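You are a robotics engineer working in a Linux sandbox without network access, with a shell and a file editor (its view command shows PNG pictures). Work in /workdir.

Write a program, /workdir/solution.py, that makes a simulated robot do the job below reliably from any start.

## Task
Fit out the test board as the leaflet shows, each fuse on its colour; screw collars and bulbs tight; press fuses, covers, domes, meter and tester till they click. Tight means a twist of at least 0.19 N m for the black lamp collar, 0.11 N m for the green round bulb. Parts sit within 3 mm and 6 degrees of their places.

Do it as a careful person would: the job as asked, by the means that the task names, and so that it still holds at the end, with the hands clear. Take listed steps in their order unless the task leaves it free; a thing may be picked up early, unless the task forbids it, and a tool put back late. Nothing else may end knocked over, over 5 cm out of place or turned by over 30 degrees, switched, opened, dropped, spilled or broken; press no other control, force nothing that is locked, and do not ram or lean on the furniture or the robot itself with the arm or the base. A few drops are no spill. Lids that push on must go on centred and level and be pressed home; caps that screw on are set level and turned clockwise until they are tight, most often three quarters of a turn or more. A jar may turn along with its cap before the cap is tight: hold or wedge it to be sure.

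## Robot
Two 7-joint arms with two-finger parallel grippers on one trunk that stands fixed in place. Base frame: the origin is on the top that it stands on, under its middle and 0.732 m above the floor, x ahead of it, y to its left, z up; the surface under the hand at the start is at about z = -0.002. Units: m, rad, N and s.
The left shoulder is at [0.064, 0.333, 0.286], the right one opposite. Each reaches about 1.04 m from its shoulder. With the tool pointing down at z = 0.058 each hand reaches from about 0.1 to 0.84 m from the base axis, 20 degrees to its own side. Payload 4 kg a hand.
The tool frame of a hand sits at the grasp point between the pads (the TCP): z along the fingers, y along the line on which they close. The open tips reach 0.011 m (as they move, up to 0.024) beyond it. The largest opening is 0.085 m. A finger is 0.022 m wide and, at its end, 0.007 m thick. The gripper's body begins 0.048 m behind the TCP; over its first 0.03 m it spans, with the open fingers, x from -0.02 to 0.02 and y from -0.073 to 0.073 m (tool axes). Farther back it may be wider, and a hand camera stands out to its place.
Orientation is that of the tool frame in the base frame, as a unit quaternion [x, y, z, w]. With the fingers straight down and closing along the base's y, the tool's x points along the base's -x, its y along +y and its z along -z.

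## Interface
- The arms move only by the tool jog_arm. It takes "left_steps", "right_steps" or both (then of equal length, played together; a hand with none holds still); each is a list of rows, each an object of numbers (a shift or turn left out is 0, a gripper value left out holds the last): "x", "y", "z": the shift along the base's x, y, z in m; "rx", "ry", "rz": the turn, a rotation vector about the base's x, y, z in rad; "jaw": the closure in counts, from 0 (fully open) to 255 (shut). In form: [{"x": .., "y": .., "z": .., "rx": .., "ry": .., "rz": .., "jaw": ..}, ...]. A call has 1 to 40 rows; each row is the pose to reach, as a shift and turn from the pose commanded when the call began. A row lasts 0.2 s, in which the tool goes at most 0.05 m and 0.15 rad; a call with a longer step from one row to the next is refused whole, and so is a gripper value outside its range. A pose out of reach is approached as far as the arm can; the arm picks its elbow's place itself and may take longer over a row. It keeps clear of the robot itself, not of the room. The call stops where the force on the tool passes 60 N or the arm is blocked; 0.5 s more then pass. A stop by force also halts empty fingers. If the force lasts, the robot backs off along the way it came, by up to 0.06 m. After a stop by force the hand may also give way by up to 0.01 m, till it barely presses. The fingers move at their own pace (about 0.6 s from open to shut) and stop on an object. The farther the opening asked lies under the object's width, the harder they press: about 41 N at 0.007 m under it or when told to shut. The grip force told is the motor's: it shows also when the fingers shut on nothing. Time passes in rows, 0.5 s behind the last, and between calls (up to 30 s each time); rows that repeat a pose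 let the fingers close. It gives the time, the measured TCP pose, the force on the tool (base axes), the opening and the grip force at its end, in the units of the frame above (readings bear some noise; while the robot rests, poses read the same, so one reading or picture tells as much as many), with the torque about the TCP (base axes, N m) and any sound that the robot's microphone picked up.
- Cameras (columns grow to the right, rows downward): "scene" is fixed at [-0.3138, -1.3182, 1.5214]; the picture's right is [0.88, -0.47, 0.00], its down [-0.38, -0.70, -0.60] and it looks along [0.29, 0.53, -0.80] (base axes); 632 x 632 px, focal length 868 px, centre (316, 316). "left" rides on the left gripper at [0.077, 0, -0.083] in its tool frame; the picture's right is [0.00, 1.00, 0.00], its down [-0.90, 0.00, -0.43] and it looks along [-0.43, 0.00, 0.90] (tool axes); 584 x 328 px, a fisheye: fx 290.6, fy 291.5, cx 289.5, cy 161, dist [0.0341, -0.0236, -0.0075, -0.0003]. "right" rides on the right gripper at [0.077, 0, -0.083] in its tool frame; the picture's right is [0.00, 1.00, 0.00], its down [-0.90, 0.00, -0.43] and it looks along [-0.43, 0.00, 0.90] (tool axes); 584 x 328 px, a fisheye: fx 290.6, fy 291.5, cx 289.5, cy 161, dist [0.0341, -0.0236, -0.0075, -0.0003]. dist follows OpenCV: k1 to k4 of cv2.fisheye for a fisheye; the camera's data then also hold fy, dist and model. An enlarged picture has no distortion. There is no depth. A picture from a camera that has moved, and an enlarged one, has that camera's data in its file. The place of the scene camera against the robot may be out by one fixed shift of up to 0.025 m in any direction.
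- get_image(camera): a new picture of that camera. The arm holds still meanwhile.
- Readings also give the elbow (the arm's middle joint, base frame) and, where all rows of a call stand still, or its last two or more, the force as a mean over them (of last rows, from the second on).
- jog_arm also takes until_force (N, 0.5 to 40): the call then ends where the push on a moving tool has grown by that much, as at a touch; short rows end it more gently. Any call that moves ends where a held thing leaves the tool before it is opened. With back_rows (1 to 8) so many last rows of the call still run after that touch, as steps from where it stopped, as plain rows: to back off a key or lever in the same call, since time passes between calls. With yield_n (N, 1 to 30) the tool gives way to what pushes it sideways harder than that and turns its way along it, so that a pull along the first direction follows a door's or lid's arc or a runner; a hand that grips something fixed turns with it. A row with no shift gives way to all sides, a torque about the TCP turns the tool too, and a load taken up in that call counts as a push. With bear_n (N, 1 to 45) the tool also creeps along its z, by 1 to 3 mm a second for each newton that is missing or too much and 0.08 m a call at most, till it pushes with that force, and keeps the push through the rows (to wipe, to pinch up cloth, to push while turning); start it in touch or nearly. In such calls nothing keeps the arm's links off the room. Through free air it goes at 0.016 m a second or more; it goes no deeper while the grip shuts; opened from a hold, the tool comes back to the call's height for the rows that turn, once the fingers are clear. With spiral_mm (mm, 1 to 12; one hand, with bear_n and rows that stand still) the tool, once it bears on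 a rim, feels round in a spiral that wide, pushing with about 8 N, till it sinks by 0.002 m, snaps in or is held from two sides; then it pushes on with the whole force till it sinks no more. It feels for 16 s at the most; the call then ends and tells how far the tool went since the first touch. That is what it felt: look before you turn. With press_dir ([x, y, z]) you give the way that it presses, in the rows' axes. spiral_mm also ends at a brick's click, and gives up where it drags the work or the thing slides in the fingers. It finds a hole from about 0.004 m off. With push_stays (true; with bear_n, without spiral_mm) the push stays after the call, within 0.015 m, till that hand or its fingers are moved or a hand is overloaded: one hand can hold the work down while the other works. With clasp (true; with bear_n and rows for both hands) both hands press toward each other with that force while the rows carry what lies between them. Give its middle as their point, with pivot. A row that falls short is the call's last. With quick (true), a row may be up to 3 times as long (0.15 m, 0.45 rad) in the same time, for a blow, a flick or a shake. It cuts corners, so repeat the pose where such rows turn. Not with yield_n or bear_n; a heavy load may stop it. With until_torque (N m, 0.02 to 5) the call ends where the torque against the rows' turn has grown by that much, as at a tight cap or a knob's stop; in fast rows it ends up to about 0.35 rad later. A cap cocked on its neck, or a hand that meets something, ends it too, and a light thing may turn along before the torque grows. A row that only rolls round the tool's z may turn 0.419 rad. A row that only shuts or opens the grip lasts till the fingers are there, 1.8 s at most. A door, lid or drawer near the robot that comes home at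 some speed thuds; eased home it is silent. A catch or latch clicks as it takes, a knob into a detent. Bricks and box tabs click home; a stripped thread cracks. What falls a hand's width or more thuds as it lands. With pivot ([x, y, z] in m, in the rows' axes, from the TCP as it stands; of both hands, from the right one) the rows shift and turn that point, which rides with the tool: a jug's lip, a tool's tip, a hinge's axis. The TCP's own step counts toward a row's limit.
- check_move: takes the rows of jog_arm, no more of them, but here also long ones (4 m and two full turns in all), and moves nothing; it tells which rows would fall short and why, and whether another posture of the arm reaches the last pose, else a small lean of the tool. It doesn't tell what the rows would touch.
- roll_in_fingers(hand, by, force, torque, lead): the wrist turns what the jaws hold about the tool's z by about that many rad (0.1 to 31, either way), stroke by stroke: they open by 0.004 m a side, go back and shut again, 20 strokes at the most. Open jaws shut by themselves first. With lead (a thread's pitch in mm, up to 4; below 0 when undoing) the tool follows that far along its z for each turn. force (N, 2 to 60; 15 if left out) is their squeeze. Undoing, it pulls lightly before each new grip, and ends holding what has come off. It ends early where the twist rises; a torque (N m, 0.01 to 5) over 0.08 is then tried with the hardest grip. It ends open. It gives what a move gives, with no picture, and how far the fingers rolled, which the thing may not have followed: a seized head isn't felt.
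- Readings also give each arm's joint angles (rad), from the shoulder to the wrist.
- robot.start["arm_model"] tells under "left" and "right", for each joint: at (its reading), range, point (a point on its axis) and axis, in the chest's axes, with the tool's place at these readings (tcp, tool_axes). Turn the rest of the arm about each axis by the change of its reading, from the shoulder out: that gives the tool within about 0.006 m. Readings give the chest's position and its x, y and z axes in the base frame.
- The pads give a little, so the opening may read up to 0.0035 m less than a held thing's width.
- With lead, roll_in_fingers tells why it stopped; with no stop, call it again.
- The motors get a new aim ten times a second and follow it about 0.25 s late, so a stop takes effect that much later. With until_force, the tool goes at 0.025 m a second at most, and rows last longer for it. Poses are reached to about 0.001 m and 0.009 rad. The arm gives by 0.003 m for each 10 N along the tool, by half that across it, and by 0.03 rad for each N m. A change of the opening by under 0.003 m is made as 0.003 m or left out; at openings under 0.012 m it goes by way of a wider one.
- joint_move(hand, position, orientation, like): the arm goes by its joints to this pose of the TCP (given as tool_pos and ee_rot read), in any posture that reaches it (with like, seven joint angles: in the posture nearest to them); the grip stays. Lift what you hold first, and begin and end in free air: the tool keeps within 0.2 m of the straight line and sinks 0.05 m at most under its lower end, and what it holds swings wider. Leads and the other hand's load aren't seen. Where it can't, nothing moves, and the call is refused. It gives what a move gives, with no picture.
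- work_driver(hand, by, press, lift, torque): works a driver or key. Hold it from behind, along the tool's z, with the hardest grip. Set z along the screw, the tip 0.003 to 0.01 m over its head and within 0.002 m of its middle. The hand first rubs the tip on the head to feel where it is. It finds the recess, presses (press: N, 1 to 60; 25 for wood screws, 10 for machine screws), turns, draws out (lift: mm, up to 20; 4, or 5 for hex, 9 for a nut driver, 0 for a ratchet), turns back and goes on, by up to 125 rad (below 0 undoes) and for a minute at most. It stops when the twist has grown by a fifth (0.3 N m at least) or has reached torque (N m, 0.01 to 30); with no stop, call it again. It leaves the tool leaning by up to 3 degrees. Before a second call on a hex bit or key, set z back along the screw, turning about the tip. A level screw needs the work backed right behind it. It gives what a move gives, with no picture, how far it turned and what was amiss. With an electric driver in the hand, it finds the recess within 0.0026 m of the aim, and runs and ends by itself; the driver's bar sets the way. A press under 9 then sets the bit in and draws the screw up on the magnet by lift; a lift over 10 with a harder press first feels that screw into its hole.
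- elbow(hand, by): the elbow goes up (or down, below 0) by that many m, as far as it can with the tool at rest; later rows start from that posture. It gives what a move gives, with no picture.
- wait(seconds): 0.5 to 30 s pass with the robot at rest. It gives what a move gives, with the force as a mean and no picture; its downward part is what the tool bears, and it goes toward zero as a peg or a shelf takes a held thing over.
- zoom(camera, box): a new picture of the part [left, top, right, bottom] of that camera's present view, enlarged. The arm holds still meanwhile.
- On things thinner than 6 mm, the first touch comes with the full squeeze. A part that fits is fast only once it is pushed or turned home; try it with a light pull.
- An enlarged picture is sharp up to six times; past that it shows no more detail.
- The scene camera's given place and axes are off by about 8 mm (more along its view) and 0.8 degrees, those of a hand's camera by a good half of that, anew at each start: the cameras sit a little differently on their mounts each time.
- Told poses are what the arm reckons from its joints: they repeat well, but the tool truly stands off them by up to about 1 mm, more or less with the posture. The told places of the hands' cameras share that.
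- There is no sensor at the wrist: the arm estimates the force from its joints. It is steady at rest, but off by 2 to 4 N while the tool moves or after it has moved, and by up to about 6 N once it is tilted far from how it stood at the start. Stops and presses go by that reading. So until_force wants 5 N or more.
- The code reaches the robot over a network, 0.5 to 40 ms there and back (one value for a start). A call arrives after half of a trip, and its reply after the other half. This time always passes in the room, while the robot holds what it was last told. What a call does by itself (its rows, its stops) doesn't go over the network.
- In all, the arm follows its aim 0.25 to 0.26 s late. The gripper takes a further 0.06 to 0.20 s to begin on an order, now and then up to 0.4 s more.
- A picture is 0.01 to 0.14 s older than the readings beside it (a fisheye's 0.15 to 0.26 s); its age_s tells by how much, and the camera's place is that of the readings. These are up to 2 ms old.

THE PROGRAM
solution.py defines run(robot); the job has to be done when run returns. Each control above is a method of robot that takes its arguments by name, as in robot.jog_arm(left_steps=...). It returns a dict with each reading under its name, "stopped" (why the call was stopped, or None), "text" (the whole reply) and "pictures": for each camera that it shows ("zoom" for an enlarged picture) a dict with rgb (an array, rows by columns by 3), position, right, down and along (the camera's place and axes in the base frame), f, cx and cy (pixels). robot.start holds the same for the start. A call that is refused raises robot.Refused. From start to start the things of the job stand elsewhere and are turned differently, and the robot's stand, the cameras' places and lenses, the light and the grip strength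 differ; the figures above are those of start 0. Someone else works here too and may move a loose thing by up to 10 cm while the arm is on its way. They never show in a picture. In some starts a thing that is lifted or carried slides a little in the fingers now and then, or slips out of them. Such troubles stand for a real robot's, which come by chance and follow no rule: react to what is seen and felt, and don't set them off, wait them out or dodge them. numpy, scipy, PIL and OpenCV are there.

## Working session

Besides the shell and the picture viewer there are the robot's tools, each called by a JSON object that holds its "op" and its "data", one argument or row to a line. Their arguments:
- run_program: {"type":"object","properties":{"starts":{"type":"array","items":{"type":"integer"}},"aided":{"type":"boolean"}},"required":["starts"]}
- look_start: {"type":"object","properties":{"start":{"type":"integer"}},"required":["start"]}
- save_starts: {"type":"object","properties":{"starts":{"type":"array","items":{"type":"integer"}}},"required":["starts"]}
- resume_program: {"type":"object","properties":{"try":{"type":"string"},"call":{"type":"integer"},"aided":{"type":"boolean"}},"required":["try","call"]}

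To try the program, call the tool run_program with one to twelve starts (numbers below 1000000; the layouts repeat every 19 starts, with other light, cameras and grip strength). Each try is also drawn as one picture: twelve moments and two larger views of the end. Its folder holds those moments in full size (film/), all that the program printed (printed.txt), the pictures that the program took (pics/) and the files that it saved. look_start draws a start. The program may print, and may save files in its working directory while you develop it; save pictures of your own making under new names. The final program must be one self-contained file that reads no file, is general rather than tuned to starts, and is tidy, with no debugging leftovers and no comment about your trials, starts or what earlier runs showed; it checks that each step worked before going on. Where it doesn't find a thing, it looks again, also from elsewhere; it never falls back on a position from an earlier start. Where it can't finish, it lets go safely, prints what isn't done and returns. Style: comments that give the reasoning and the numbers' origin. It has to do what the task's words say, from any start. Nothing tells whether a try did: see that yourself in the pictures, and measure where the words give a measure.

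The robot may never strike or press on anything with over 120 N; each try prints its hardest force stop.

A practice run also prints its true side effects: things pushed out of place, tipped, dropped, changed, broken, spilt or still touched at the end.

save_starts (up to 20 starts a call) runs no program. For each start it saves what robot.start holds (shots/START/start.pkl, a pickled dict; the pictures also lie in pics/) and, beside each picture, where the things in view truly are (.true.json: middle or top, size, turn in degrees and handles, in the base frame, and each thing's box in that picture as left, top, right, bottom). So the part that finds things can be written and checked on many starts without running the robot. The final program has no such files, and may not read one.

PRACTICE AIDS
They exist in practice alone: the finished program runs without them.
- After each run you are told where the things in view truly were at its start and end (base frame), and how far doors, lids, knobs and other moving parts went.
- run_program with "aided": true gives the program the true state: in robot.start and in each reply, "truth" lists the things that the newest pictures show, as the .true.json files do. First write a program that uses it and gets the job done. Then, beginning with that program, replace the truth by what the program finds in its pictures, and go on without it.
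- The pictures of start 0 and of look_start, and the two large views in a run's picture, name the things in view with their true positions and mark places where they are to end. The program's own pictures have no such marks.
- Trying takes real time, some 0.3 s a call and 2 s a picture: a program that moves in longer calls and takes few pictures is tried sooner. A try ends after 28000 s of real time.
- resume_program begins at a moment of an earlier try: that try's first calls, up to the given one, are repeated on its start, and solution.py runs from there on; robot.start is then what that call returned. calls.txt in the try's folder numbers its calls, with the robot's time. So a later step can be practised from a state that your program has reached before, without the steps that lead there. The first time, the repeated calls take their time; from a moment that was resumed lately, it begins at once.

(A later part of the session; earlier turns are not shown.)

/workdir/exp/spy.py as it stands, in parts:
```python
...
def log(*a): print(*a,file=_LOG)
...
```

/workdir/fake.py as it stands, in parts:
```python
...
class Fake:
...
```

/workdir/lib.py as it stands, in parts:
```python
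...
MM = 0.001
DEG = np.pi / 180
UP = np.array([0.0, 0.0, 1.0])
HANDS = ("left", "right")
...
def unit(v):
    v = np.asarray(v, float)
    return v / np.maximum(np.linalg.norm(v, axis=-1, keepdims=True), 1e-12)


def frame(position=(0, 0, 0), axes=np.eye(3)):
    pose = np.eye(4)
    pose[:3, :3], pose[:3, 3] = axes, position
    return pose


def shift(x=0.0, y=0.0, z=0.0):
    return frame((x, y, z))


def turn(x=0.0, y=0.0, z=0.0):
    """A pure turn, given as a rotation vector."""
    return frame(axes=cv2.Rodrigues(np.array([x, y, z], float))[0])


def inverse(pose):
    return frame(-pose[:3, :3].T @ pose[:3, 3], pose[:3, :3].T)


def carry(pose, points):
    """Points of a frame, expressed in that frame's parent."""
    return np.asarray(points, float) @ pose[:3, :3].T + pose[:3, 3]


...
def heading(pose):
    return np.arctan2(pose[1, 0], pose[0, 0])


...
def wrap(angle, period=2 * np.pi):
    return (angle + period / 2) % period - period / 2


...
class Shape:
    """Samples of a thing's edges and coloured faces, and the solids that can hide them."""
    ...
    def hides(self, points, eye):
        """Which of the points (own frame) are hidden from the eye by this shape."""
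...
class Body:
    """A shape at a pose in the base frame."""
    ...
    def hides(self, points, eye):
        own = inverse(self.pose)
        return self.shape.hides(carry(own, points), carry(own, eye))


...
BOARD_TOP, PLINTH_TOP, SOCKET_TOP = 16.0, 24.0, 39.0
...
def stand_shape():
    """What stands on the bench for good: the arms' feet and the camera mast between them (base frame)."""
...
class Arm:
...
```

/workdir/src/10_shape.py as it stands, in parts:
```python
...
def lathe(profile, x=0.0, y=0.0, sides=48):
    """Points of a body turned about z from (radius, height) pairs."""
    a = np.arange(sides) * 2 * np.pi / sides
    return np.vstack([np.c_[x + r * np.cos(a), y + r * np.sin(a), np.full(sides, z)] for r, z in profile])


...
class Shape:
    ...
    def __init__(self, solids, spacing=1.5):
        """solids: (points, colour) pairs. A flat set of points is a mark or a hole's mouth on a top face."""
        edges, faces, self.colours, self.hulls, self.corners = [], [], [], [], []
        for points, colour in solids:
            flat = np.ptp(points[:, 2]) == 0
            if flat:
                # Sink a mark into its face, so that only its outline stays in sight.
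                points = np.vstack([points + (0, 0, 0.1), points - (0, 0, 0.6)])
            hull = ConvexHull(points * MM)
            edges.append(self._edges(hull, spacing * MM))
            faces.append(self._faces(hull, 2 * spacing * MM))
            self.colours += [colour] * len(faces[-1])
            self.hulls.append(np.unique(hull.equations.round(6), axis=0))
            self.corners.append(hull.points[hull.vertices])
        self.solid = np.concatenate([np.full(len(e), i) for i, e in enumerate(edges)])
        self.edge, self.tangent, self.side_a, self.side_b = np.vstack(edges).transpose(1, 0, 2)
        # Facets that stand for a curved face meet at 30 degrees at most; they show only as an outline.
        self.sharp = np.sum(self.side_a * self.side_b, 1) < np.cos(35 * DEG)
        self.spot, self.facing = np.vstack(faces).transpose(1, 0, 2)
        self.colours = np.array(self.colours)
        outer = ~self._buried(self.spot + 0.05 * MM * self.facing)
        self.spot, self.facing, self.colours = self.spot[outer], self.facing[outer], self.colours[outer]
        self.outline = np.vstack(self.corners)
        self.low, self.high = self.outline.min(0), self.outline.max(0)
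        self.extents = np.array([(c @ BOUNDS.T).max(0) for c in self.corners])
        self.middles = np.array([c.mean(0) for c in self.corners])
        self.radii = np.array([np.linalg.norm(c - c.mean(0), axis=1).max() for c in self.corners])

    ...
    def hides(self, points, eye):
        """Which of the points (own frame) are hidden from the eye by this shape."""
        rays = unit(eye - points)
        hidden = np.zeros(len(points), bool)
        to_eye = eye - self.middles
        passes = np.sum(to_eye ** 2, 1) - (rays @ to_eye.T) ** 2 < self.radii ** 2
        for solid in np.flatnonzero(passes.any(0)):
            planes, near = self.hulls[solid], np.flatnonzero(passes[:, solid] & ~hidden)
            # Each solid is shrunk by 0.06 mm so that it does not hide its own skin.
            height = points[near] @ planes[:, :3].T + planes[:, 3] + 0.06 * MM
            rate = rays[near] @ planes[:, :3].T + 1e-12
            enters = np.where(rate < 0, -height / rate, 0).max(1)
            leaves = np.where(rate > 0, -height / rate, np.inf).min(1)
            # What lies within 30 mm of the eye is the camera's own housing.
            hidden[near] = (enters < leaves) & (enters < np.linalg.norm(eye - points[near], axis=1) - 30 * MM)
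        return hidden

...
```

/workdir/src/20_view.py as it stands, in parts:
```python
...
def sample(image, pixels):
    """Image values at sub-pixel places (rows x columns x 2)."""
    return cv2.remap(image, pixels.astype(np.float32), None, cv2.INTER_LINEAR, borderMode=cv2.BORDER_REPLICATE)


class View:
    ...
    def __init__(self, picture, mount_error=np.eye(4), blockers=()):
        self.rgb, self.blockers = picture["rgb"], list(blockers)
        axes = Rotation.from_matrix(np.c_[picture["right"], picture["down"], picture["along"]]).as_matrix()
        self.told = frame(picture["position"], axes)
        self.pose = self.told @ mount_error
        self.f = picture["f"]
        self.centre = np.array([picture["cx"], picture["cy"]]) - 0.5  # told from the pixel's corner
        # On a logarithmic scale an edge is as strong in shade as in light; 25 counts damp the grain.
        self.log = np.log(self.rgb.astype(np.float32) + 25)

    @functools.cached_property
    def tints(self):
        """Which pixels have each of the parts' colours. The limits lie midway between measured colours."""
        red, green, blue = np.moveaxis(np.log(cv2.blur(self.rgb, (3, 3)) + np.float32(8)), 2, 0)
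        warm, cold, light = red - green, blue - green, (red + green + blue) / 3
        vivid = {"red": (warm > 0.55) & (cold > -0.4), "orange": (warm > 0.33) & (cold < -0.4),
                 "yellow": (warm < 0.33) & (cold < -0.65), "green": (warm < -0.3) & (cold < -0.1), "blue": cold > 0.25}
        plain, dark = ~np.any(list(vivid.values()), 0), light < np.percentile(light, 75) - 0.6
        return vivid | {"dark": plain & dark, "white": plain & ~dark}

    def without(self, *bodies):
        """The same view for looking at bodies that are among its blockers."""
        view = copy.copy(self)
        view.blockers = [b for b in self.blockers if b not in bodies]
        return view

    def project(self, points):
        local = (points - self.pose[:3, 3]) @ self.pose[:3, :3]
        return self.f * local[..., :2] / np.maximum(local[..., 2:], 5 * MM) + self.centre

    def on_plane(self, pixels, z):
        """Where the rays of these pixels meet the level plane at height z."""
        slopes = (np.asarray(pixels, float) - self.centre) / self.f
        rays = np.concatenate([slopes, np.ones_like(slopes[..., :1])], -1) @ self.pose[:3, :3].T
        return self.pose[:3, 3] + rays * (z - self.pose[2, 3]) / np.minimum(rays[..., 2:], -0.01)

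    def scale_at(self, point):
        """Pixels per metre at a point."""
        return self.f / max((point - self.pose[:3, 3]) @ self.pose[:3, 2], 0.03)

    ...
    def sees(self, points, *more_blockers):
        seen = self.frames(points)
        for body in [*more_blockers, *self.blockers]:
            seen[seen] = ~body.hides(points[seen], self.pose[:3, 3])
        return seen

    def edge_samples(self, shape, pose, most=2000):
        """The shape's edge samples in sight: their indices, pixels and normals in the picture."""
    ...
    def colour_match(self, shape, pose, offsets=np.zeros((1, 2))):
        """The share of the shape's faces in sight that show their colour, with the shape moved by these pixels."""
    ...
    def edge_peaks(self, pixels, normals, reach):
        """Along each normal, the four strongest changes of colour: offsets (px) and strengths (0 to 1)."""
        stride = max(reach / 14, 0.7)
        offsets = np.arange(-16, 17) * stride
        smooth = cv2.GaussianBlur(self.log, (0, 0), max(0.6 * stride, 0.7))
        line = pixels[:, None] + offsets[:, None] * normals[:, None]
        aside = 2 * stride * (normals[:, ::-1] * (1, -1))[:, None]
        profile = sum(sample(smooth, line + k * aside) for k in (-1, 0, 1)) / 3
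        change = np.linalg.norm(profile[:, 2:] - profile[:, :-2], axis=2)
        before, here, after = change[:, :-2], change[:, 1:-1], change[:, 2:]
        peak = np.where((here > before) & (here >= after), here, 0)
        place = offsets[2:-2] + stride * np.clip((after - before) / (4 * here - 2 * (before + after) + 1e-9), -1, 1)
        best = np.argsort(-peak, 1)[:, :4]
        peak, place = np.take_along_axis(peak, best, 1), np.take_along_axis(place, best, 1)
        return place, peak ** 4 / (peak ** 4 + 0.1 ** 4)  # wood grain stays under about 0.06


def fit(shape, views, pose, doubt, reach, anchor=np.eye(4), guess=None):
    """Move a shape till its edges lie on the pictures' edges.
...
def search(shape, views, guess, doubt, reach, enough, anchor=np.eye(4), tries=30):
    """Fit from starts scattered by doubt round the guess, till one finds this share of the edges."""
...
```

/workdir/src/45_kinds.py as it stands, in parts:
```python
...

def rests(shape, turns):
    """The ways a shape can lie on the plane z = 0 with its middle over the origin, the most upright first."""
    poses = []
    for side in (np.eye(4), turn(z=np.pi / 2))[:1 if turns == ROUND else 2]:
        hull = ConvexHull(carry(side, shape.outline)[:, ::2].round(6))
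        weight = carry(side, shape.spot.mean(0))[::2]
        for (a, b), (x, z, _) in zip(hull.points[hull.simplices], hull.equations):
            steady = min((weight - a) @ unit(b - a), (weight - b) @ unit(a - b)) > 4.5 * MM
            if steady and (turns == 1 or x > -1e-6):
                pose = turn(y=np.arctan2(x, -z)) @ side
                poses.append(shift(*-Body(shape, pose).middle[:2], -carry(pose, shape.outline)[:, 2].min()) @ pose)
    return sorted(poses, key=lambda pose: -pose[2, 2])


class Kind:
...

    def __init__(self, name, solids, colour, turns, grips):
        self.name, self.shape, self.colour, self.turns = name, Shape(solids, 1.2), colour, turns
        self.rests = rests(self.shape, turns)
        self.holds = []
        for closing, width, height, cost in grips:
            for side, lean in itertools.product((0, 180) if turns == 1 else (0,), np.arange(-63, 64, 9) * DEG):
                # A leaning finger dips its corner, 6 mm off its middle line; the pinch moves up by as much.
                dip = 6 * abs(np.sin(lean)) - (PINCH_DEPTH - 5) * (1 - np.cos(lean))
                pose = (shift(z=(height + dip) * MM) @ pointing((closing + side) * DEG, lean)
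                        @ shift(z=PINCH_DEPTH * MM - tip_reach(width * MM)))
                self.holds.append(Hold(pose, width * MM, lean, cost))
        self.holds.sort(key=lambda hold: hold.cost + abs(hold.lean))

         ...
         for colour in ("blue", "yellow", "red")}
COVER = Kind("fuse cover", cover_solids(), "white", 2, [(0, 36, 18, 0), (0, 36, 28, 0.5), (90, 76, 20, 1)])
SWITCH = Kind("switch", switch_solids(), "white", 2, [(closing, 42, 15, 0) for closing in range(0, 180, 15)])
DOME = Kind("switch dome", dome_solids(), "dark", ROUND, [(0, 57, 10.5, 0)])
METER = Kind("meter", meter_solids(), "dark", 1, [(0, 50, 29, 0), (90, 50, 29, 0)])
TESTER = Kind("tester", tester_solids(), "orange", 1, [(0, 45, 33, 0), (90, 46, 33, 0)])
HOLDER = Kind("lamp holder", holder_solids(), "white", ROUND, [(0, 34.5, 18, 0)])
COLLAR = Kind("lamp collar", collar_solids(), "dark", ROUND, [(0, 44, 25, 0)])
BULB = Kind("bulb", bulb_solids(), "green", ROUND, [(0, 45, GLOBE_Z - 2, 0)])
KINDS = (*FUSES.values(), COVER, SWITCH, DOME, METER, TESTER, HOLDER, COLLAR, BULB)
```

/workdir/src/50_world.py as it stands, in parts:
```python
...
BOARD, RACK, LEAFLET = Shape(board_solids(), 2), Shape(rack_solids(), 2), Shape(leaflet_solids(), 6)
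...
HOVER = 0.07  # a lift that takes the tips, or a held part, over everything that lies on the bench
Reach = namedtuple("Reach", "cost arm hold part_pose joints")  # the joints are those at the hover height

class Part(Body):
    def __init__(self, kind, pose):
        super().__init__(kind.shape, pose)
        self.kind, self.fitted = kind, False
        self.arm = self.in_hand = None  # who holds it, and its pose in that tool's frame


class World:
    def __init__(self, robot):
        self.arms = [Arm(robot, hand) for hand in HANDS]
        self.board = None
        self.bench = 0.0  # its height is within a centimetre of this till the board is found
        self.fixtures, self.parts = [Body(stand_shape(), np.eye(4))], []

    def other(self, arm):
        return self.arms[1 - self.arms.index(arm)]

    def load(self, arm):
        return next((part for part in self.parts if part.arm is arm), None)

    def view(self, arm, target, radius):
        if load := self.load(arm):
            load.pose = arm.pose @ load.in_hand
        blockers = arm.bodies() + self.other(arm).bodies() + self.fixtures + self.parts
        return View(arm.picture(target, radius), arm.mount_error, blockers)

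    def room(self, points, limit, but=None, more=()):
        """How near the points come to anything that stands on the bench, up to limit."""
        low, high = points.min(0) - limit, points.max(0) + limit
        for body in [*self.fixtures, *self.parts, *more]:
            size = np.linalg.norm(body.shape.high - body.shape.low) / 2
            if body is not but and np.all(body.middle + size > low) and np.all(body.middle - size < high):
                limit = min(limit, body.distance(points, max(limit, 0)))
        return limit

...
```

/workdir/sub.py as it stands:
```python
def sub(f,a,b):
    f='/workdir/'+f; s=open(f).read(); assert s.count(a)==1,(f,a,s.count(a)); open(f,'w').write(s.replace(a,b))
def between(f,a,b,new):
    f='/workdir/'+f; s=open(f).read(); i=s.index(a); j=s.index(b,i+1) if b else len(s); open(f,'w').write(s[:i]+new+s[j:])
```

View /workdir/view/a.png

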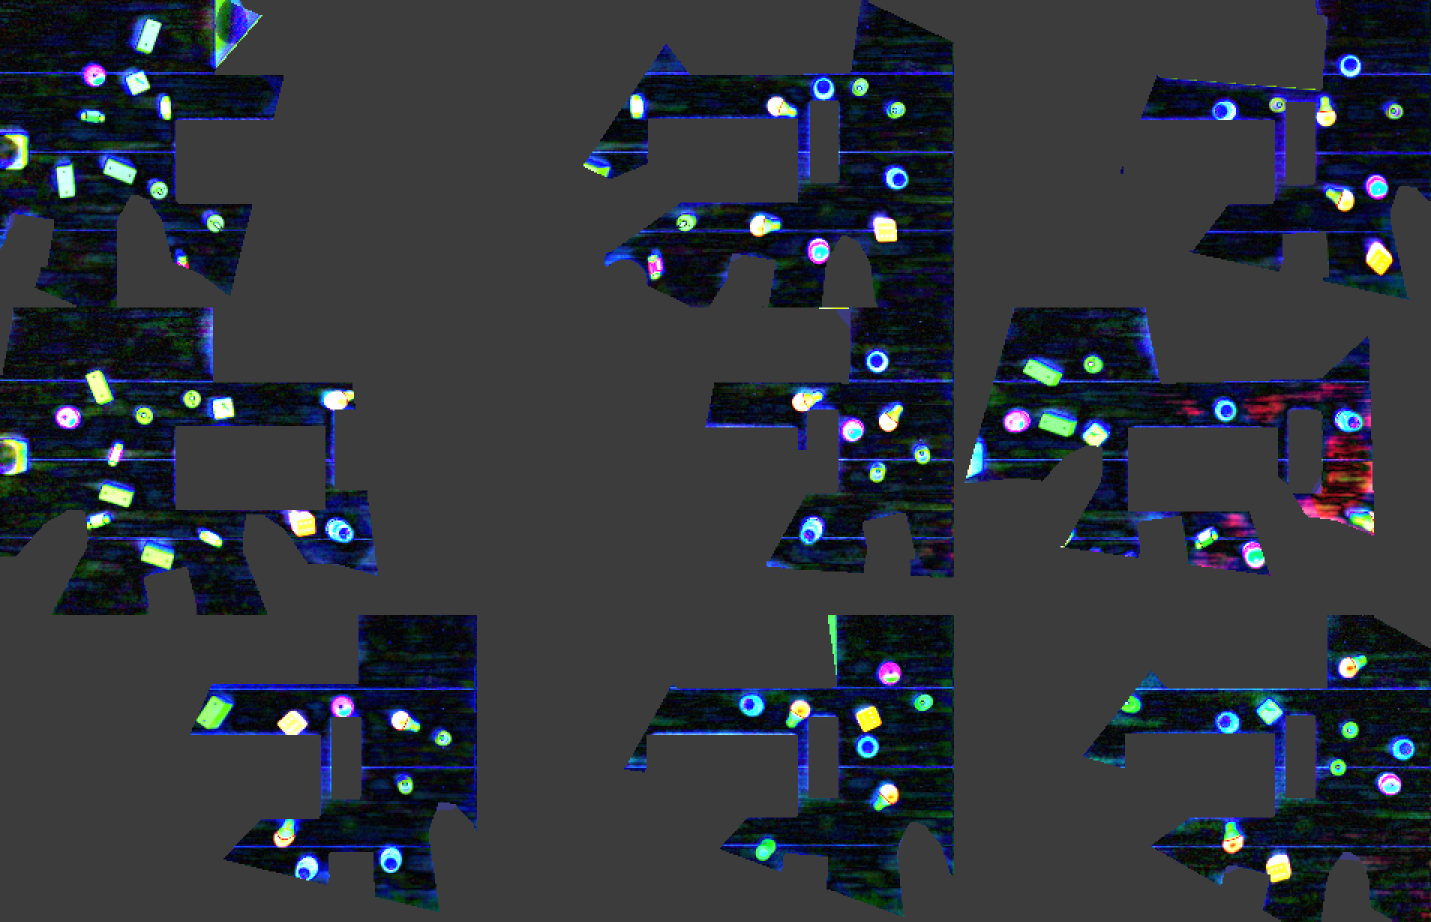

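```bash
cd /workdir && python3 - <<'EOF'
from sub import *
sub('src/45_kinds.py','''    poses = []
    for side''','''    poses = {}
    for side''')
sub('src/45_kinds.py','''                poses.append(shift(*-Body(shape, pose).middle[:2], -carry(pose, shape.outline)[:, 2].min()) @ pose)
    return sorted(poses, key''','''                poses[tuple(pose[2].round(2))] = laid(shape, pose)
    return sorted(poses.values(), key''')
sub('src/45_kinds.py','''def rests(shape, turns):
    """The ways a shape can lie on the plane z = 0 with its middle over the origin, the most upright first."""''','''def laid(shape, pose):
    """The pose, shifted so that the shape touches the plane z = 0 with its middle over the origin."""
    return shift(*-Body(shape, pose).middle[:2], -carry(pose, shape.outline)[:, 2].min()) @ pose


def rests(shape, turns):
    """The ways a shape can lie by itself on a level top, the most upright first."""''')
between('src/20_view.py','    @functools.cached_property','    def without(self','''    @functools.cached_property
    def hues(self):
        """Per pixel: red over green, blue over green, and lightness, all on a logarithmic scale."""
        red, green, blue = np.moveaxis(np.log(cv2.blur(self.rgb, (3, 3)) + np.float32(8)), 2, 0)
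        return np.dstack([red - green, blue - green, (red + green + blue) / 3])

    @functools.cached_property
    def tints(self):
        """Which pixels have each of the parts' colours. The limits lie midway between measured colours."""
        warm, cold, light = np.moveaxis(self.hues, 2, 0)
        vivid = {"red": (warm > 0.55) & (cold > -0.4), "orange": (warm > 0.33) & (cold < -0.4),
                 "yellow": (warm < 0.33) & (cold < -0.65), "green": (warm < -0.3) & (cold < -0.1), "blue": cold > 0.25}
        plain, dark = ~np.any(list(vivid.values()), 0), light < np.percentile(light, 75) - 0.6
        wood = np.percentile(cold[~dark], 30)  # porcelain is less yellow than the wood round it
        return vivid | {"dark": plain & dark, "white": plain & ~dark & (cold > wood + 0.04)}

''')
between('src/50_world.py','class World:','    def other(self','''class World:
    def __init__(self, robot):
        self.arms = [Arm(robot, hand) for hand in HANDS]
        self.board = self.rack = None
        self.bench = 0.0  # its height is within a centimetre of this till the board is found
        self.fixtures, self.parts = [Body(stand_shape(), np.eye(4))], []

    @functools.cached_property
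    def cells(self):
        """A grid over the work area: the bench's depth, and 0.6 m or so to each side of the board."""
        x, y = np.meshgrid(np.arange(-0.4, 0.425, CELL), np.arange(-0.605, 0.66, CELL), indexing="ij")
        return carry(self.board.pose, np.dstack([x, y, 0 * x]))

    def lacking(self):
        """The kinds of which fewer parts are known than the leaflet lists."""
        return [kind for kind in KINDS if sum(part.kind is kind for part in self.parts) < kind.count]

''')
sub('src/50_world.py','Reach = namedtuple','CELL = 4 * MM\nReach = namedtuple')
sub('src/45_kinds.py','def __init__(self, name, solids, colour, turns, grips):\n        self.name, self.shape, self.colour, self.turns = name, Shape(solids, 1.2), colour, turns','def __init__(self, name, count, solids, colour, turns, grips):\n        self.name, self.count, self.colour, self.turns = name, count, colour, turns\n        self.shape = Shape(solids, 1.2)')
s=open('src/45_kinds.py').read()
for a,n in ((' fuse", ',1),('"fuse cover", ',3),('"switch", ',2),('"switch dome", ',2),('"meter", ',1),('"tester", ',1),('"lamp holder", ',2),('"lamp collar", ',2),('"bulb", ',2)): s=s.replace(a,a+f'{n}, ')
open('src/45_kinds.py','w').write(s)
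EOF
cat > src/70_finding.py <<'EOF'


# ----------------------------------------------------------------------------
# Finding the loose parts
# ----------------------------------------------------------------------------

SLIDES = np.array([(x, y, 0) for x in range(-24, 25, 2) for y in range(-24, 25, 2) if np.hypot(x, y) < 26]) * MM
RECOGNISED = 0.6


def likeness(view, shape, pose, support):
    """How well a fitted shape matches a picture, in edges and colour, from 0 to 1."""
    return support * (0.4 + 0.6 * view.colour_match(shape, pose)[0])


def share_in_sight(view, body):
    return view.sees(carry(body.pose, body.shape.spot[::7])).mean()


def settle(views, part, reach):
    """Fit a loose part to pictures and return its likeness. Unless it is askew, it only slides and turns."""
    doubt = (0.006, 0.006, 0.008, 0.15, 0.15, 0.2) if part.askew else (0.006, 0.006, 0.0003, 0.003, 0.003, 0.2)
    for width in (reach, 2 * MM):
        part.pose, support = fit(part.shape, views, part.pose, doubt, width, inverse(part.pose) @ frame(part.middle))
    return likeness(views[-1], part.shape, part.pose, support)


def attitudes(kind, effort):
    """Ways that a part may lie: as it was laid out (0), fallen over (1), or leaning on something (2)."""
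    if effort < 2:
        lies = kind.rests[1:] if effort else kind.rests[:1]
    else:
        lies = [laid(kind.shape, turn(y=tilt) @ turn(z=side)) for tilt in np.arange(10, 180, 23) * DEG
                for side in np.arange(0, 2 * np.pi / kind.turns, 25 * DEG / np.sin(tilt))]
    return [turn(z=yaw) @ pose for pose in lies
            for yaw in np.arange(0, 360 / (kind.turns if abs(pose[2, 2]) > 0.999 else 1), 15) * DEG]


def identify(world, view, spot, kinds, effort):
    """The part of one of these kinds that a close view shows near a spot, and its likeness."""
    scale, pixel = view.scale_at(spot), view.project(spot)
    smooth = cv2.GaussianBlur(view.log, (0, 0), 1.3 * MM * scale)
    down, across = np.gradient(smooth, 1 / (scale * MM), axis=(0, 1))
    contrast = np.dstack([np.sum(a * b, 2) for a, b in ((across, across), (2 * across, down), (down, down))])
    near = np.hypot(*(np.indices(smooth.shape[:2])[::-1] - pixel[:, None, None])) < 0.035 * scale
    best, best_likeness = None, 0.0
    for kind in kinds:
        if view.tints[kind.colour][near].sum() < 150 * (scale * MM) ** 2:  # a quarter of a fuse's band
            continue
        guesses = []
        for attitude in attitudes(kind, effort):
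            # Slide the shape's picture about and keep the place where edges and colours agree best.
            height = Body(kind.shape, attitude).middle[2]
            middle = view.on_plane(pixel, world.bench + height + (BOARD_TOP / 2 * MM if effort == 2 else 0))
            pose = frame(middle - height * UP) @ attitude
            _, pixels, normals = view.edge_samples(kind.shape, pose, 150)
            if len(pixels) > 8:
                offsets = view.project(middle + SLIDES) - pixel
                slope = np.einsum("esk,ek->es", sample(contrast, pixels[:, None] + offsets),
                                  normals[:, [0, 0, 1]] * normals[:, [0, 1, 1]])
                match = np.mean(slope / (slope + 0.05 ** 2), 0) * (0.2 + view.colour_match(kind.shape, pose, offsets))
                guesses.append((match.max(), frame(SLIDES[match.argmax()]) @ pose))
        for _, pose in sorted(guesses, key=lambda guess: -guess[0])[:4 * (1 + effort)]:
            part = Part(kind, pose, askew=effort == 2)
            found = settle([view], part, 5 * MM)
            if found > best_likeness and share_in_sight(view, part) > 0.7:
                best, best_likeness = part, found
    return best, best_likeness


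def oddness(world, view):
    """Which cells of the bench a view shows, and which of these differ from the wood round them."""
    seen = view.sees(world.cells.reshape(-1, 3)).reshape(world.cells.shape[:2])
    seen = cv2.erode(seen.astype(np.uint8), np.ones((3, 3))) > 0
    # Each unit is about twice the variation of bare wood.
    hues = sample(view.hues, view.project(world.cells)) / (0.12, 0.06, 0.3)
    hues = np.where(seen[..., None], hues - np.median(hues[seen], 0), 0) if seen.any() else 0 * hues
    wood = cv2.medianBlur(np.clip(20 * hues + 128, 0, 255).astype(np.uint8), 31) / 20 - 6.4
    return seen, seen & (np.linalg.norm(hues - wood, axis=2) > 1)
EOF
python3 - <<'EOF'
import sys; sys.path.insert(0,'/workdir')
from sub import *
sub('src/50_world.py','''    def __init__(self, kind, pose):
        super().__init__(kind.shape, pose)
        self.kind, self.fitted = kind, False''','''    def __init__(self, kind, pose, askew=False):
        super().__init__(kind.shape, pose)
        self.kind, self.askew, self.fitted = kind, askew, False''')
EOF
cat > exp/t3.py <<'EOF'
import sys; sys.path.insert(0,'/workdir')
from data import *
from fake import Fake
for s in eval(sys.argv[1]):
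    B,V,TP=load(s); w=World(Fake(B,[])); w.board=Body(BOARD,B); w.bench=B[2,3]
    w.fixtures=[w.board,Body(RACK,B@shift(.045,-.265)),Body(LEAFLET,search(LEAFLET,V[:4],B@shift(.225,-.104),[.015,.015,.001,.001,.001,.035],.012,.6)[0])]
    t=time.time(); out=[]
    for v in V[2:4]+V[:2]:
        v.blockers+=w.fixtures+w.parts; tried=np.zeros(w.cells.shape[:2],bool)
        while w.lacking():
            seen,odd=oddness(w,v); m=cv2.GaussianBlur(odd.astype(np.float32),(0,0),3)*~tried
            if m.max()<.4: break
            c=w.cells.reshape(-1,3)[m.argmax()]; tried|=np.linalg.norm(w.cells-c,axis=2)<.03
            spot=v.on_plane(v.project(c),w.bench+.018)
            u=copy.copy(v); u.blockers=[b for b in v.blockers if b.hides(spot+SLIDES*3,v.pose[:3,3]).any()]
            R=sorted([identify(w,u,spot,[k],0) for k in KINDS],key=lambda r:-r[1]); p,l=R[0]
            tp=min(TP,key=lambda q:np.linalg.norm(q.middle-spot)); d=np.linalg.norm((tp.middle-(p.middle if p else spot))[:2])/MM
            ok=p and (p.kind is BULB or tp.kind is p.kind and d<4 and abs(wrap(heading(p.pose)-heading(tp.pose)-(p.kind is SWITCH)*np.pi/2*0,2*np.pi/p.kind.turns))<(.1 if p.kind.turns<24 else 9))
            if ok and l>RECOGNISED: out.append('%s %d/%d'%(p.kind.name.split()[-1][:3],l*100,R[1][1]*100))
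            elif l>.4 or d<25: print('   ??',p and p.kind.name,'%.2f %.2f'%(l,R[1][1]),'true',tp.kind.name,'%.0f'%d,p and round(wrap(heading(p.pose)-heading(tp.pose),2*np.pi/p.kind.turns)/DEG),carry(inverse(B),spot)*1e3,'m %.2f'%m.max())
            if l>RECOGNISED: w.parts.append(p); v.blockers.append(p)
    print(s,len(w.parts),'%.0fs'%(time.time()-t),' '.join(out),[k.name for k in w.lacking()])
EOF
python3 exp/t3.py STARTS
```

```text
   ?? None 0.00 0.00 true switch 23 None [285.07 178.68  18.  ] m 0.63
   ?? fuse cover 0.20 0.14 true fuse cover 20 -44 [ 25.92 325.66  18.  ] m 0.43
   ?? switch dome 0.69 0.67 true lamp collar 1 -3 [153.24 -29.82  18.  ] m 0.98
96 18 53s bul 80/36 tes 86/31 col 78/54 dom 82/66 bul 76/38 hol 75/45 hol 62/48 cov 94/38 met 84/35 cov 99/29 cov 97/40 dom 66/29 fus 76/20 swi 67/38 fus 71/28 fus 75/20 swi 77/41 ['lamp collar']
   ?? lamp collar 0.91 0.74 true lamp collar 4 6 [-217.01 -379.13   18.  ] m 0.98
   ?? switch dome 0.89 0.39 true switch dome 5 -5 [ 173.35 -259.32   18.  ] m 0.97
   ?? bulb 0.55 0.34 true lamp collar 109 1 [-143.57 -116.31   18.  ] m 0.96
   ?? tester 0.95 0.30 true tester 4 1 [ 130.84 -143.37   18.  ] m 0.93
   ?? bulb 0.55 0.34 true lamp collar 109 1 [-166.76  -96.99   18.  ] m 0.88
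   ?? lamp holder 0.70 0.48 true lamp holder 5 -2 [ -23.76 -417.78   18.  ] m 0.83
   ?? lamp holder 0.73 0.56 true lamp holder 5 7 [  92.19 -514.4    18.  ] m 0.83
   ?? bulb 0.55 0.34 true lamp collar 109 1 [-170.63 -127.91   18.  ] m 0.51
   ?? bulb 0.52 0.42 true lamp collar 93 2 [-143.14 -111.53   18.  ] m 0.99
   ?? None 0.00 0.00 true lamp collar 24 None [-228.27 -142.49   18.  ] m 0.91
   ?? bulb 0.54 0.42 true lamp collar 94 0 [-170.23 -123.14   18.  ] m 0.79
   ?? bulb 0.44 0.36 true lamp collar 114 -5 [-131.53  -84.44   18.  ] m 0.76
   ?? bulb 0.54 0.30 true lamp collar 92 2 [-162.49  -88.31   18.  ] m 0.56
   ?? None 0.00 0.00 true lamp collar 14 None [-255.36 -154.09   18.  ] m 0.45
   ?? fuse cover 0.42 0.36 true fuse cover 42 -80 [ 15.51 492.12  18.  ] m 0.42
   ?? bulb 0.57 0.42 true lamp collar 94 0 [-150.88 -146.36   18.  ] m 0.42
   ?? bulb 0.53 0.43 true lamp collar 107 -6 [-149.95 -110.43   18.  ] m 0.95
   ?? fuse cover 0.43 0.38 true lamp collar 114 30 [-126.74 -129.76   18.  ] m 0.77
   ?? bulb 0.53 0.41 true lamp collar 107 -6 [-177.02  -98.83   18.  ] m 0.74
   ?? fuse cover 0.41 0.40 true lamp collar 118 31 [-122.88  -98.83   18.  ] m 0.57
   ?? bulb 0.53 0.43 true lamp collar 107 -6 [-153.81  -79.49   18.  ] m 0.41
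97 16 84s bul 77/32 met 66/54 cov 77/33 cov 95/39 cov 96/36 dom 83/32 fus 82/21 swi 79/31 swi 73/45 fus 77/21 col 83/82 ['yellow fuse', 'bulb']
   ?? lamp collar 0.55 0.53 true switch dome 1 2 [ -27.1  -493.85   18.  ] m 0.97
   ?? switch 0.67 0.67 true lamp holder 2 41 [  15.46 -358.42   18.  ] m 0.84
   ?? lamp collar 0.55 0.53 true switch dome 1 2 [  -0.01 -505.46   18.  ] m 0.54
   ?? fuse cover 0.17 0.15 true lamp holder 22 87 [   7.72 -315.85   18.  ] m 0.42
99 18 86s met 90/38 col 77/52 bul 82/25 hol 70/54 dom 68/54 cov 86/38 cov 71/34 cov 97/37 dom 82/32 swi 85/47 swi 80/35 fus 73/18 fus 77/20 fus 80/27 col 82/65 tes 80/26 bul 83/34 ['lamp holder']
   ?? switch 0.26 0.26 true meter 7 30 [146.09  97.44  18.  ] m 0.84
100 18 43s tes 89/27 bul 85/29 dom 67/49 col 89/79 col 80/61 bul 89/29 hol 60/35 hol 64/39 cov 64/34 dom 89/34 cov 94/34 cov 87/35 swi 70/37 fus 74/21 swi 70/42 fus 81/21 fus 81/27 met 91/48 []
   ?? meter 0.27 0.21 true switch dome 9 -21 [-228.39 -258.06   18.  ] m 0.88
   ?? meter 0.29 0.00 true switch dome 9 -20 [-255.48 -269.67   18.  ] m 0.43
   ?? switch 0.50 0.18 true switch 2 -3 [-152.3  105.4   18. ] m 0.78
   ?? switch 0.68 0.36 true switch 1 -18 [-156.58  105.49   18.  ] m 0.89
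   ?? fuse cover 0.40 0.36 true fuse cover 182 84 [ 67.72 631.44  18.  ] m 0.70
   ?? fuse cover 0.40 0.37 true fuse cover 182 84 [ 29.05 619.83  18.  ] m 0.42
101 18 69s col 87/68 col 87/64 tes 84/20 bul 76/31 hol 78/50 hol 71/51 cov 95/26 met 93/38 cov 93/33 dom 88/42 cov 96/32 swi 71/47 fus 75/19 fus 67/14 bul 87/41 dom 82/56 fus 73/33 []
   ?? fuse cover 0.43 0.28 true switch 191 -29 [ 44.74 615.2   18.  ] m 1.00
   ?? fuse cover 0.44 0.30 true switch dome 177 -15 [ 33.15 588.18  18.  ] m 0.88
   ?? fuse cover 0.52 0.29 true switch dome 227 -12 [ 17.71 634.51  18.  ] m 0.79
102 18 61s tes 88/0 bul 84/24 col 84/61 dom 82/38 bul 83/26 hol 68/53 cov 99/32 met 82/46 cov 99/34 dom 76/36 cov 99/26 fus 85/20 swi 80/38 fus 78/23 fus 74/22 swi 67/0 col 82/71 hol 75/49 []
   ?? tester 0.89 0.27 true tester 5 1 [-252.24 -464.32   18.  ] m 0.98
   ?? lamp collar 0.72 0.62 true lamp collar 4 -2 [ 239.08 -398.55   18.  ] m 0.97
   ?? switch dome 0.67 0.57 true switch dome 4 1 [ -70.42 -464.32   18.  ] m 0.97
   ?? lamp holder 0.72 0.44 true lamp holder 4 7 [ 146.23 -212.85   18.  ] m 0.82
   ?? lamp collar 0.18 0.00 true tester 17 -2 [-211.21 -450.08   18.  ] m 0.49
104 17 51s bul 80/27 bul 84/28 hol 62/53 met 91/42 dom 81/43 cov 99/35 cov 91/34 cov 95/31 swi 80/49 fus 76/17 fus 74/21 swi 81/30 col 83/67 ['red fuse']
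   ?? tester 0.54 0.32 true tester 1 -1 [-123.87 -528.67   18.  ] m 0.98
   ?? tester 0.31 0.21 true tester 2 -94 [-112.27 -501.59   18.  ] m 0.73
   ?? tester 0.54 0.32 true tester 1 -1 [-143.22 -551.88   18.  ] m 0.66
   ?? tester 0.54 0.29 true tester 1 -1 [-150.95 -517.06   18.  ] m 0.57
   ?? tester 0.28 0.21 true tester 12 91 [ -92.93 -524.8    18.  ] m 0.50
   ?? tester 0.54 0.32 true tester 1 -1 [-112.27 -555.75   18.  ] m 0.49
   ?? fuse cover 0.40 0.32 true switch dome 153 73 [ 46.66 602.73  18.  ] m 0.95
   ?? fuse cover 0.41 0.32 true switch dome 165 -16 [ 69.87 622.07  18.  ] m 0.76
   ?? fuse cover 0.43 0.32 true switch dome 196 -16 [ -7.5  660.76  18.  ] m 0.60
   ?? fuse cover 0.42 0.33 true switch dome 182 -16 [ 73.74 653.02  18.  ] m 0.48
   ?? fuse cover 0.41 0.32 true switch dome 165 -16 [ 27.32 625.94  18.  ] m 0.42
105 17 71s col 78/64 bul 87/32 bul 79/44 hol 65/42 hol 67/52 met 89/39 cov 90/30 cov 94/38 dom 85/37 cov 97/37 fus 86/25 swi 69/35 fus 78/24 swi 63/34 col 84/73 dom 74/49 fus 68/23 ['tester']
   ?? lamp collar 0.86 0.72 true yellow fuse 201 5 [-210.09 -395.02   18.  ] m 0.98
   ?? switch dome 0.71 0.47 true switch dome 201 -7 [ -97.96 -391.16   18.  ] m 0.98
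   ?? lamp collar 0.89 0.65 true lamp holder 83 6 [  91.5  -476.22   18.  ] m 0.97
   ?? tester 0.91 0.00 true lamp holder 20 -124 [ 172.7  -476.22   18.  ] m 0.97
   ?? lamp holder 0.76 0.47 true meter 159 1 [ 188.17 -290.62   18.  ] m 0.91
   ?? lamp holder 0.69 0.60 true lamp holder 151 -3 [ 106.97 -360.22   18.  ] m 0.84
   ?? fuse cover 0.96 0.36 true fuse cover 65 57 [-43.53 238.09  18.  ] m 0.98
   ?? meter 0.83 0.48 true fuse cover 45 -102 [134.36  64.07  18.  ] m 0.98
   ?? switch dome 0.74 0.34 true switch dome 197 4 [138.22 392.77  18.  ] m 0.98
   ?? fuse cover 0.99 0.35 true switch dome 24 78 [149.82 214.89  18.  ] m 0.97
   ?? fuse cover 0.99 0.36 true red fuse 168 -86 [-43.53 373.44  18.  ] m 0.96
   ?? switch 0.74 0.42 true red fuse 70 79 [-120.87  269.03   18.  ] m 0.90
   ?? fuse cover 0.41 0.34 true red fuse 428 -35 [ 60.88 620.93  18.  ] m 0.86
   ?? red fuse 0.73 0.27 true red fuse 198 0 [-190.48  485.58   18.  ] m 0.85
   ?? blue fuse 0.79 0.27 true red fuse 104 84 [-205.95  385.04   18.  ] m 0.82
   ?? switch 0.81 0.00 true switch 197 -2 [327.71 392.77  18.  ] m 0.79
   ?? fuse cover 0.41 0.32 true red fuse 382 55 [ 38.82 602.62  18.  ] m 0.96
   ?? fuse cover 0.41 0.32 true red fuse 382 55 [  7.87 594.88  18.  ] m 0.96
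   ?? yellow fuse 0.68 0.33 true switch 95 22 [-193.26    6.95   18.  ] m 0.85
106 18 51s bul 78/30 bul 89/34 []
```

```bash
cd /workdir
python3 - <<'EOF'
from sub import *
# views only keep the blockers that reach into them
sub('src/10_shape.py','''        self.extents = ''','''        self.radius = np.linalg.norm(self.high - self.low) / 2
        self.extents = ''')
sub('src/10_shape.py','''        rays = unit(eye - points)
        hidden = np.zeros(len(points), bool)
''','''        rays = unit(eye - points)
        hidden = np.zeros(len(points), bool)
''')
sub('src/50_world.py','''            size = np.linalg.norm(body.shape.high - body.shape.low) / 2
            if body is not but and np.all(body.middle + size > low) and np.all(body.middle - size < high):''','''            middle = body.middle
            if body is not but and np.linalg.norm(np.clip(middle, low, high) - middle) < body.shape.radius:''')
sub('src/20_view.py','''    def project(self''','''    def toward(self, spot):
        """The same view with only the blockers that matter within 70 mm of a spot, which makes it quicker."""
        points = spot + lathe([(r, z) for r in (15, 35, 55, 70) for z in (-10, 15)], sides=16) * MM
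        return self.without(*[body for body in self.blockers if not body.hides(points, self.pose[:3, 3]).any()])

    def project(self''')
sub('src/70_finding.py','''    scale, pixel = view.scale_at(spot), view.project(spot)
''','''    scale, pixel, tints = view.scale_at(spot), view.project(spot), view.tints
    view, clear = view.toward(spot), view.without(*view.blockers)
''')
sub('src/70_finding.py','if view.tints[kind.colour]','if tints[kind.colour]')
sub('src/70_finding.py','= view.edge_samples(kind.shape, pose, 150)','= clear.edge_samples(kind.shape, pose, 150)')
sub('src/70_finding.py','(0.2 + view.colour_match','(0.2 + clear.colour_match')
# blur only what is needed
sub('src/20_view.py','''        smooth = cv2.GaussianBlur(self.log, (0, 0), max(0.6 * stride, 0.7))
''','''        smooth = self.blurred(max(0.6 * stride, 0.7))
''')
sub('src/20_view.py','''    def without(self''','''    def blurred(self, pixels):
        step = round(4 * np.log(pixels))
        if step not in self.blurs:
            self.blurs[step] = cv2.GaussianBlur(self.log, (0, 0), np.exp(step / 4))
        return self.blurs[step]

    def without(self''')
sub('src/20_view.py','''        self.log = np.log(self.rgb.astype(np.float32) + 25)''','''        self.log, self.blurs = np.log(self.rgb.astype(np.float32) + 25), {}''')
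sub('src/70_finding.py','''    smooth = cv2.GaussianBlur(view.log, (0, 0), 1.3 * MM * scale)
    down, across = np.gradient(smooth, 1''','''    down, across = np.gradient(view.blurred(1.3 * MM * scale), 1''')
sub('src/70_finding.py','np.indices(smooth.shape[:2])','np.indices(down.shape[:2])')
EOF
python3 -m cProfile -s tottime exp/t3.py "[100]" | head -24
```

```text
   ?? lamp holder 0.58 0.31 true lamp holder 2 -2 [  37.18 -519.19   18.  ] m 0.92
   ?? lamp holder 0.59 0.39 true lamp holder 2 -2 [  64.21 -507.61   18.  ] m 0.46
   ?? lamp holder 0.58 0.35 true lamp holder 2 -2 [  25.6  -546.22   18.  ] m 0.45
   ?? lamp holder 0.25 0.24 true meter 9 -6 [146.09  97.44  18.  ] m 0.84
100 18 57s tes 89/27 bul 85/27 dom 66/48 col 89/78 col 79/60 bul 88/30 hol 60/40 cov 62/34 dom 89/34 cov 89/32 cov 85/36 swi 70/36 fus 73/22 swi 71/41 fus 80/21 fus 79/27 met 91/48 hol 62/40 []
         9771034 function calls (9754786 primitive calls) in 57.834 seconds

   Ordered by: internal time

   ncalls  tottime  percall  cumtime  percall filename:lineno(function)
   508383   16.673    0.000   16.673    0.000 {method 'reduce' of 'numpy.ufunc' objects}
    19859    6.812    0.000   11.589    0.001 lib.py:178(hides)
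      616    4.008    0.007   50.525    0.082 lib.py:1002(identify)
     3494    2.874    0.001    5.394    0.002 lib.py:435(colour_match)
     1572    2.754    0.002   23.844    0.015 lib.py:465(fit)
    21680    2.392    0.000    2.392    0.000 {remap}
      616    1.971    0.003    1.986    0.003 _function_base_impl.py:994(gradient)
     6304    1.913    0.000    6.635    0.001 lib.py:448(edge_peaks)
    84891    1.483    0.000    1.483    0.000 lib.py:398(project)
    25216    1.208    0.000    2.677    0.000 lib.py:455(<genexpr>)
   151664    1.088    0.000    1.119    0.000 lib.py:47(carry)
     2709    0.842    0.000    0.842    0.000 {built-in method numpy._core._multiarray_umath.c_einsum}
    13070    0.709    0.000   13.298    0.001 lib.py:416(sees)
     9021    0.705    0.000    1.566    0.000 lib.py:195(edges_facing)
```

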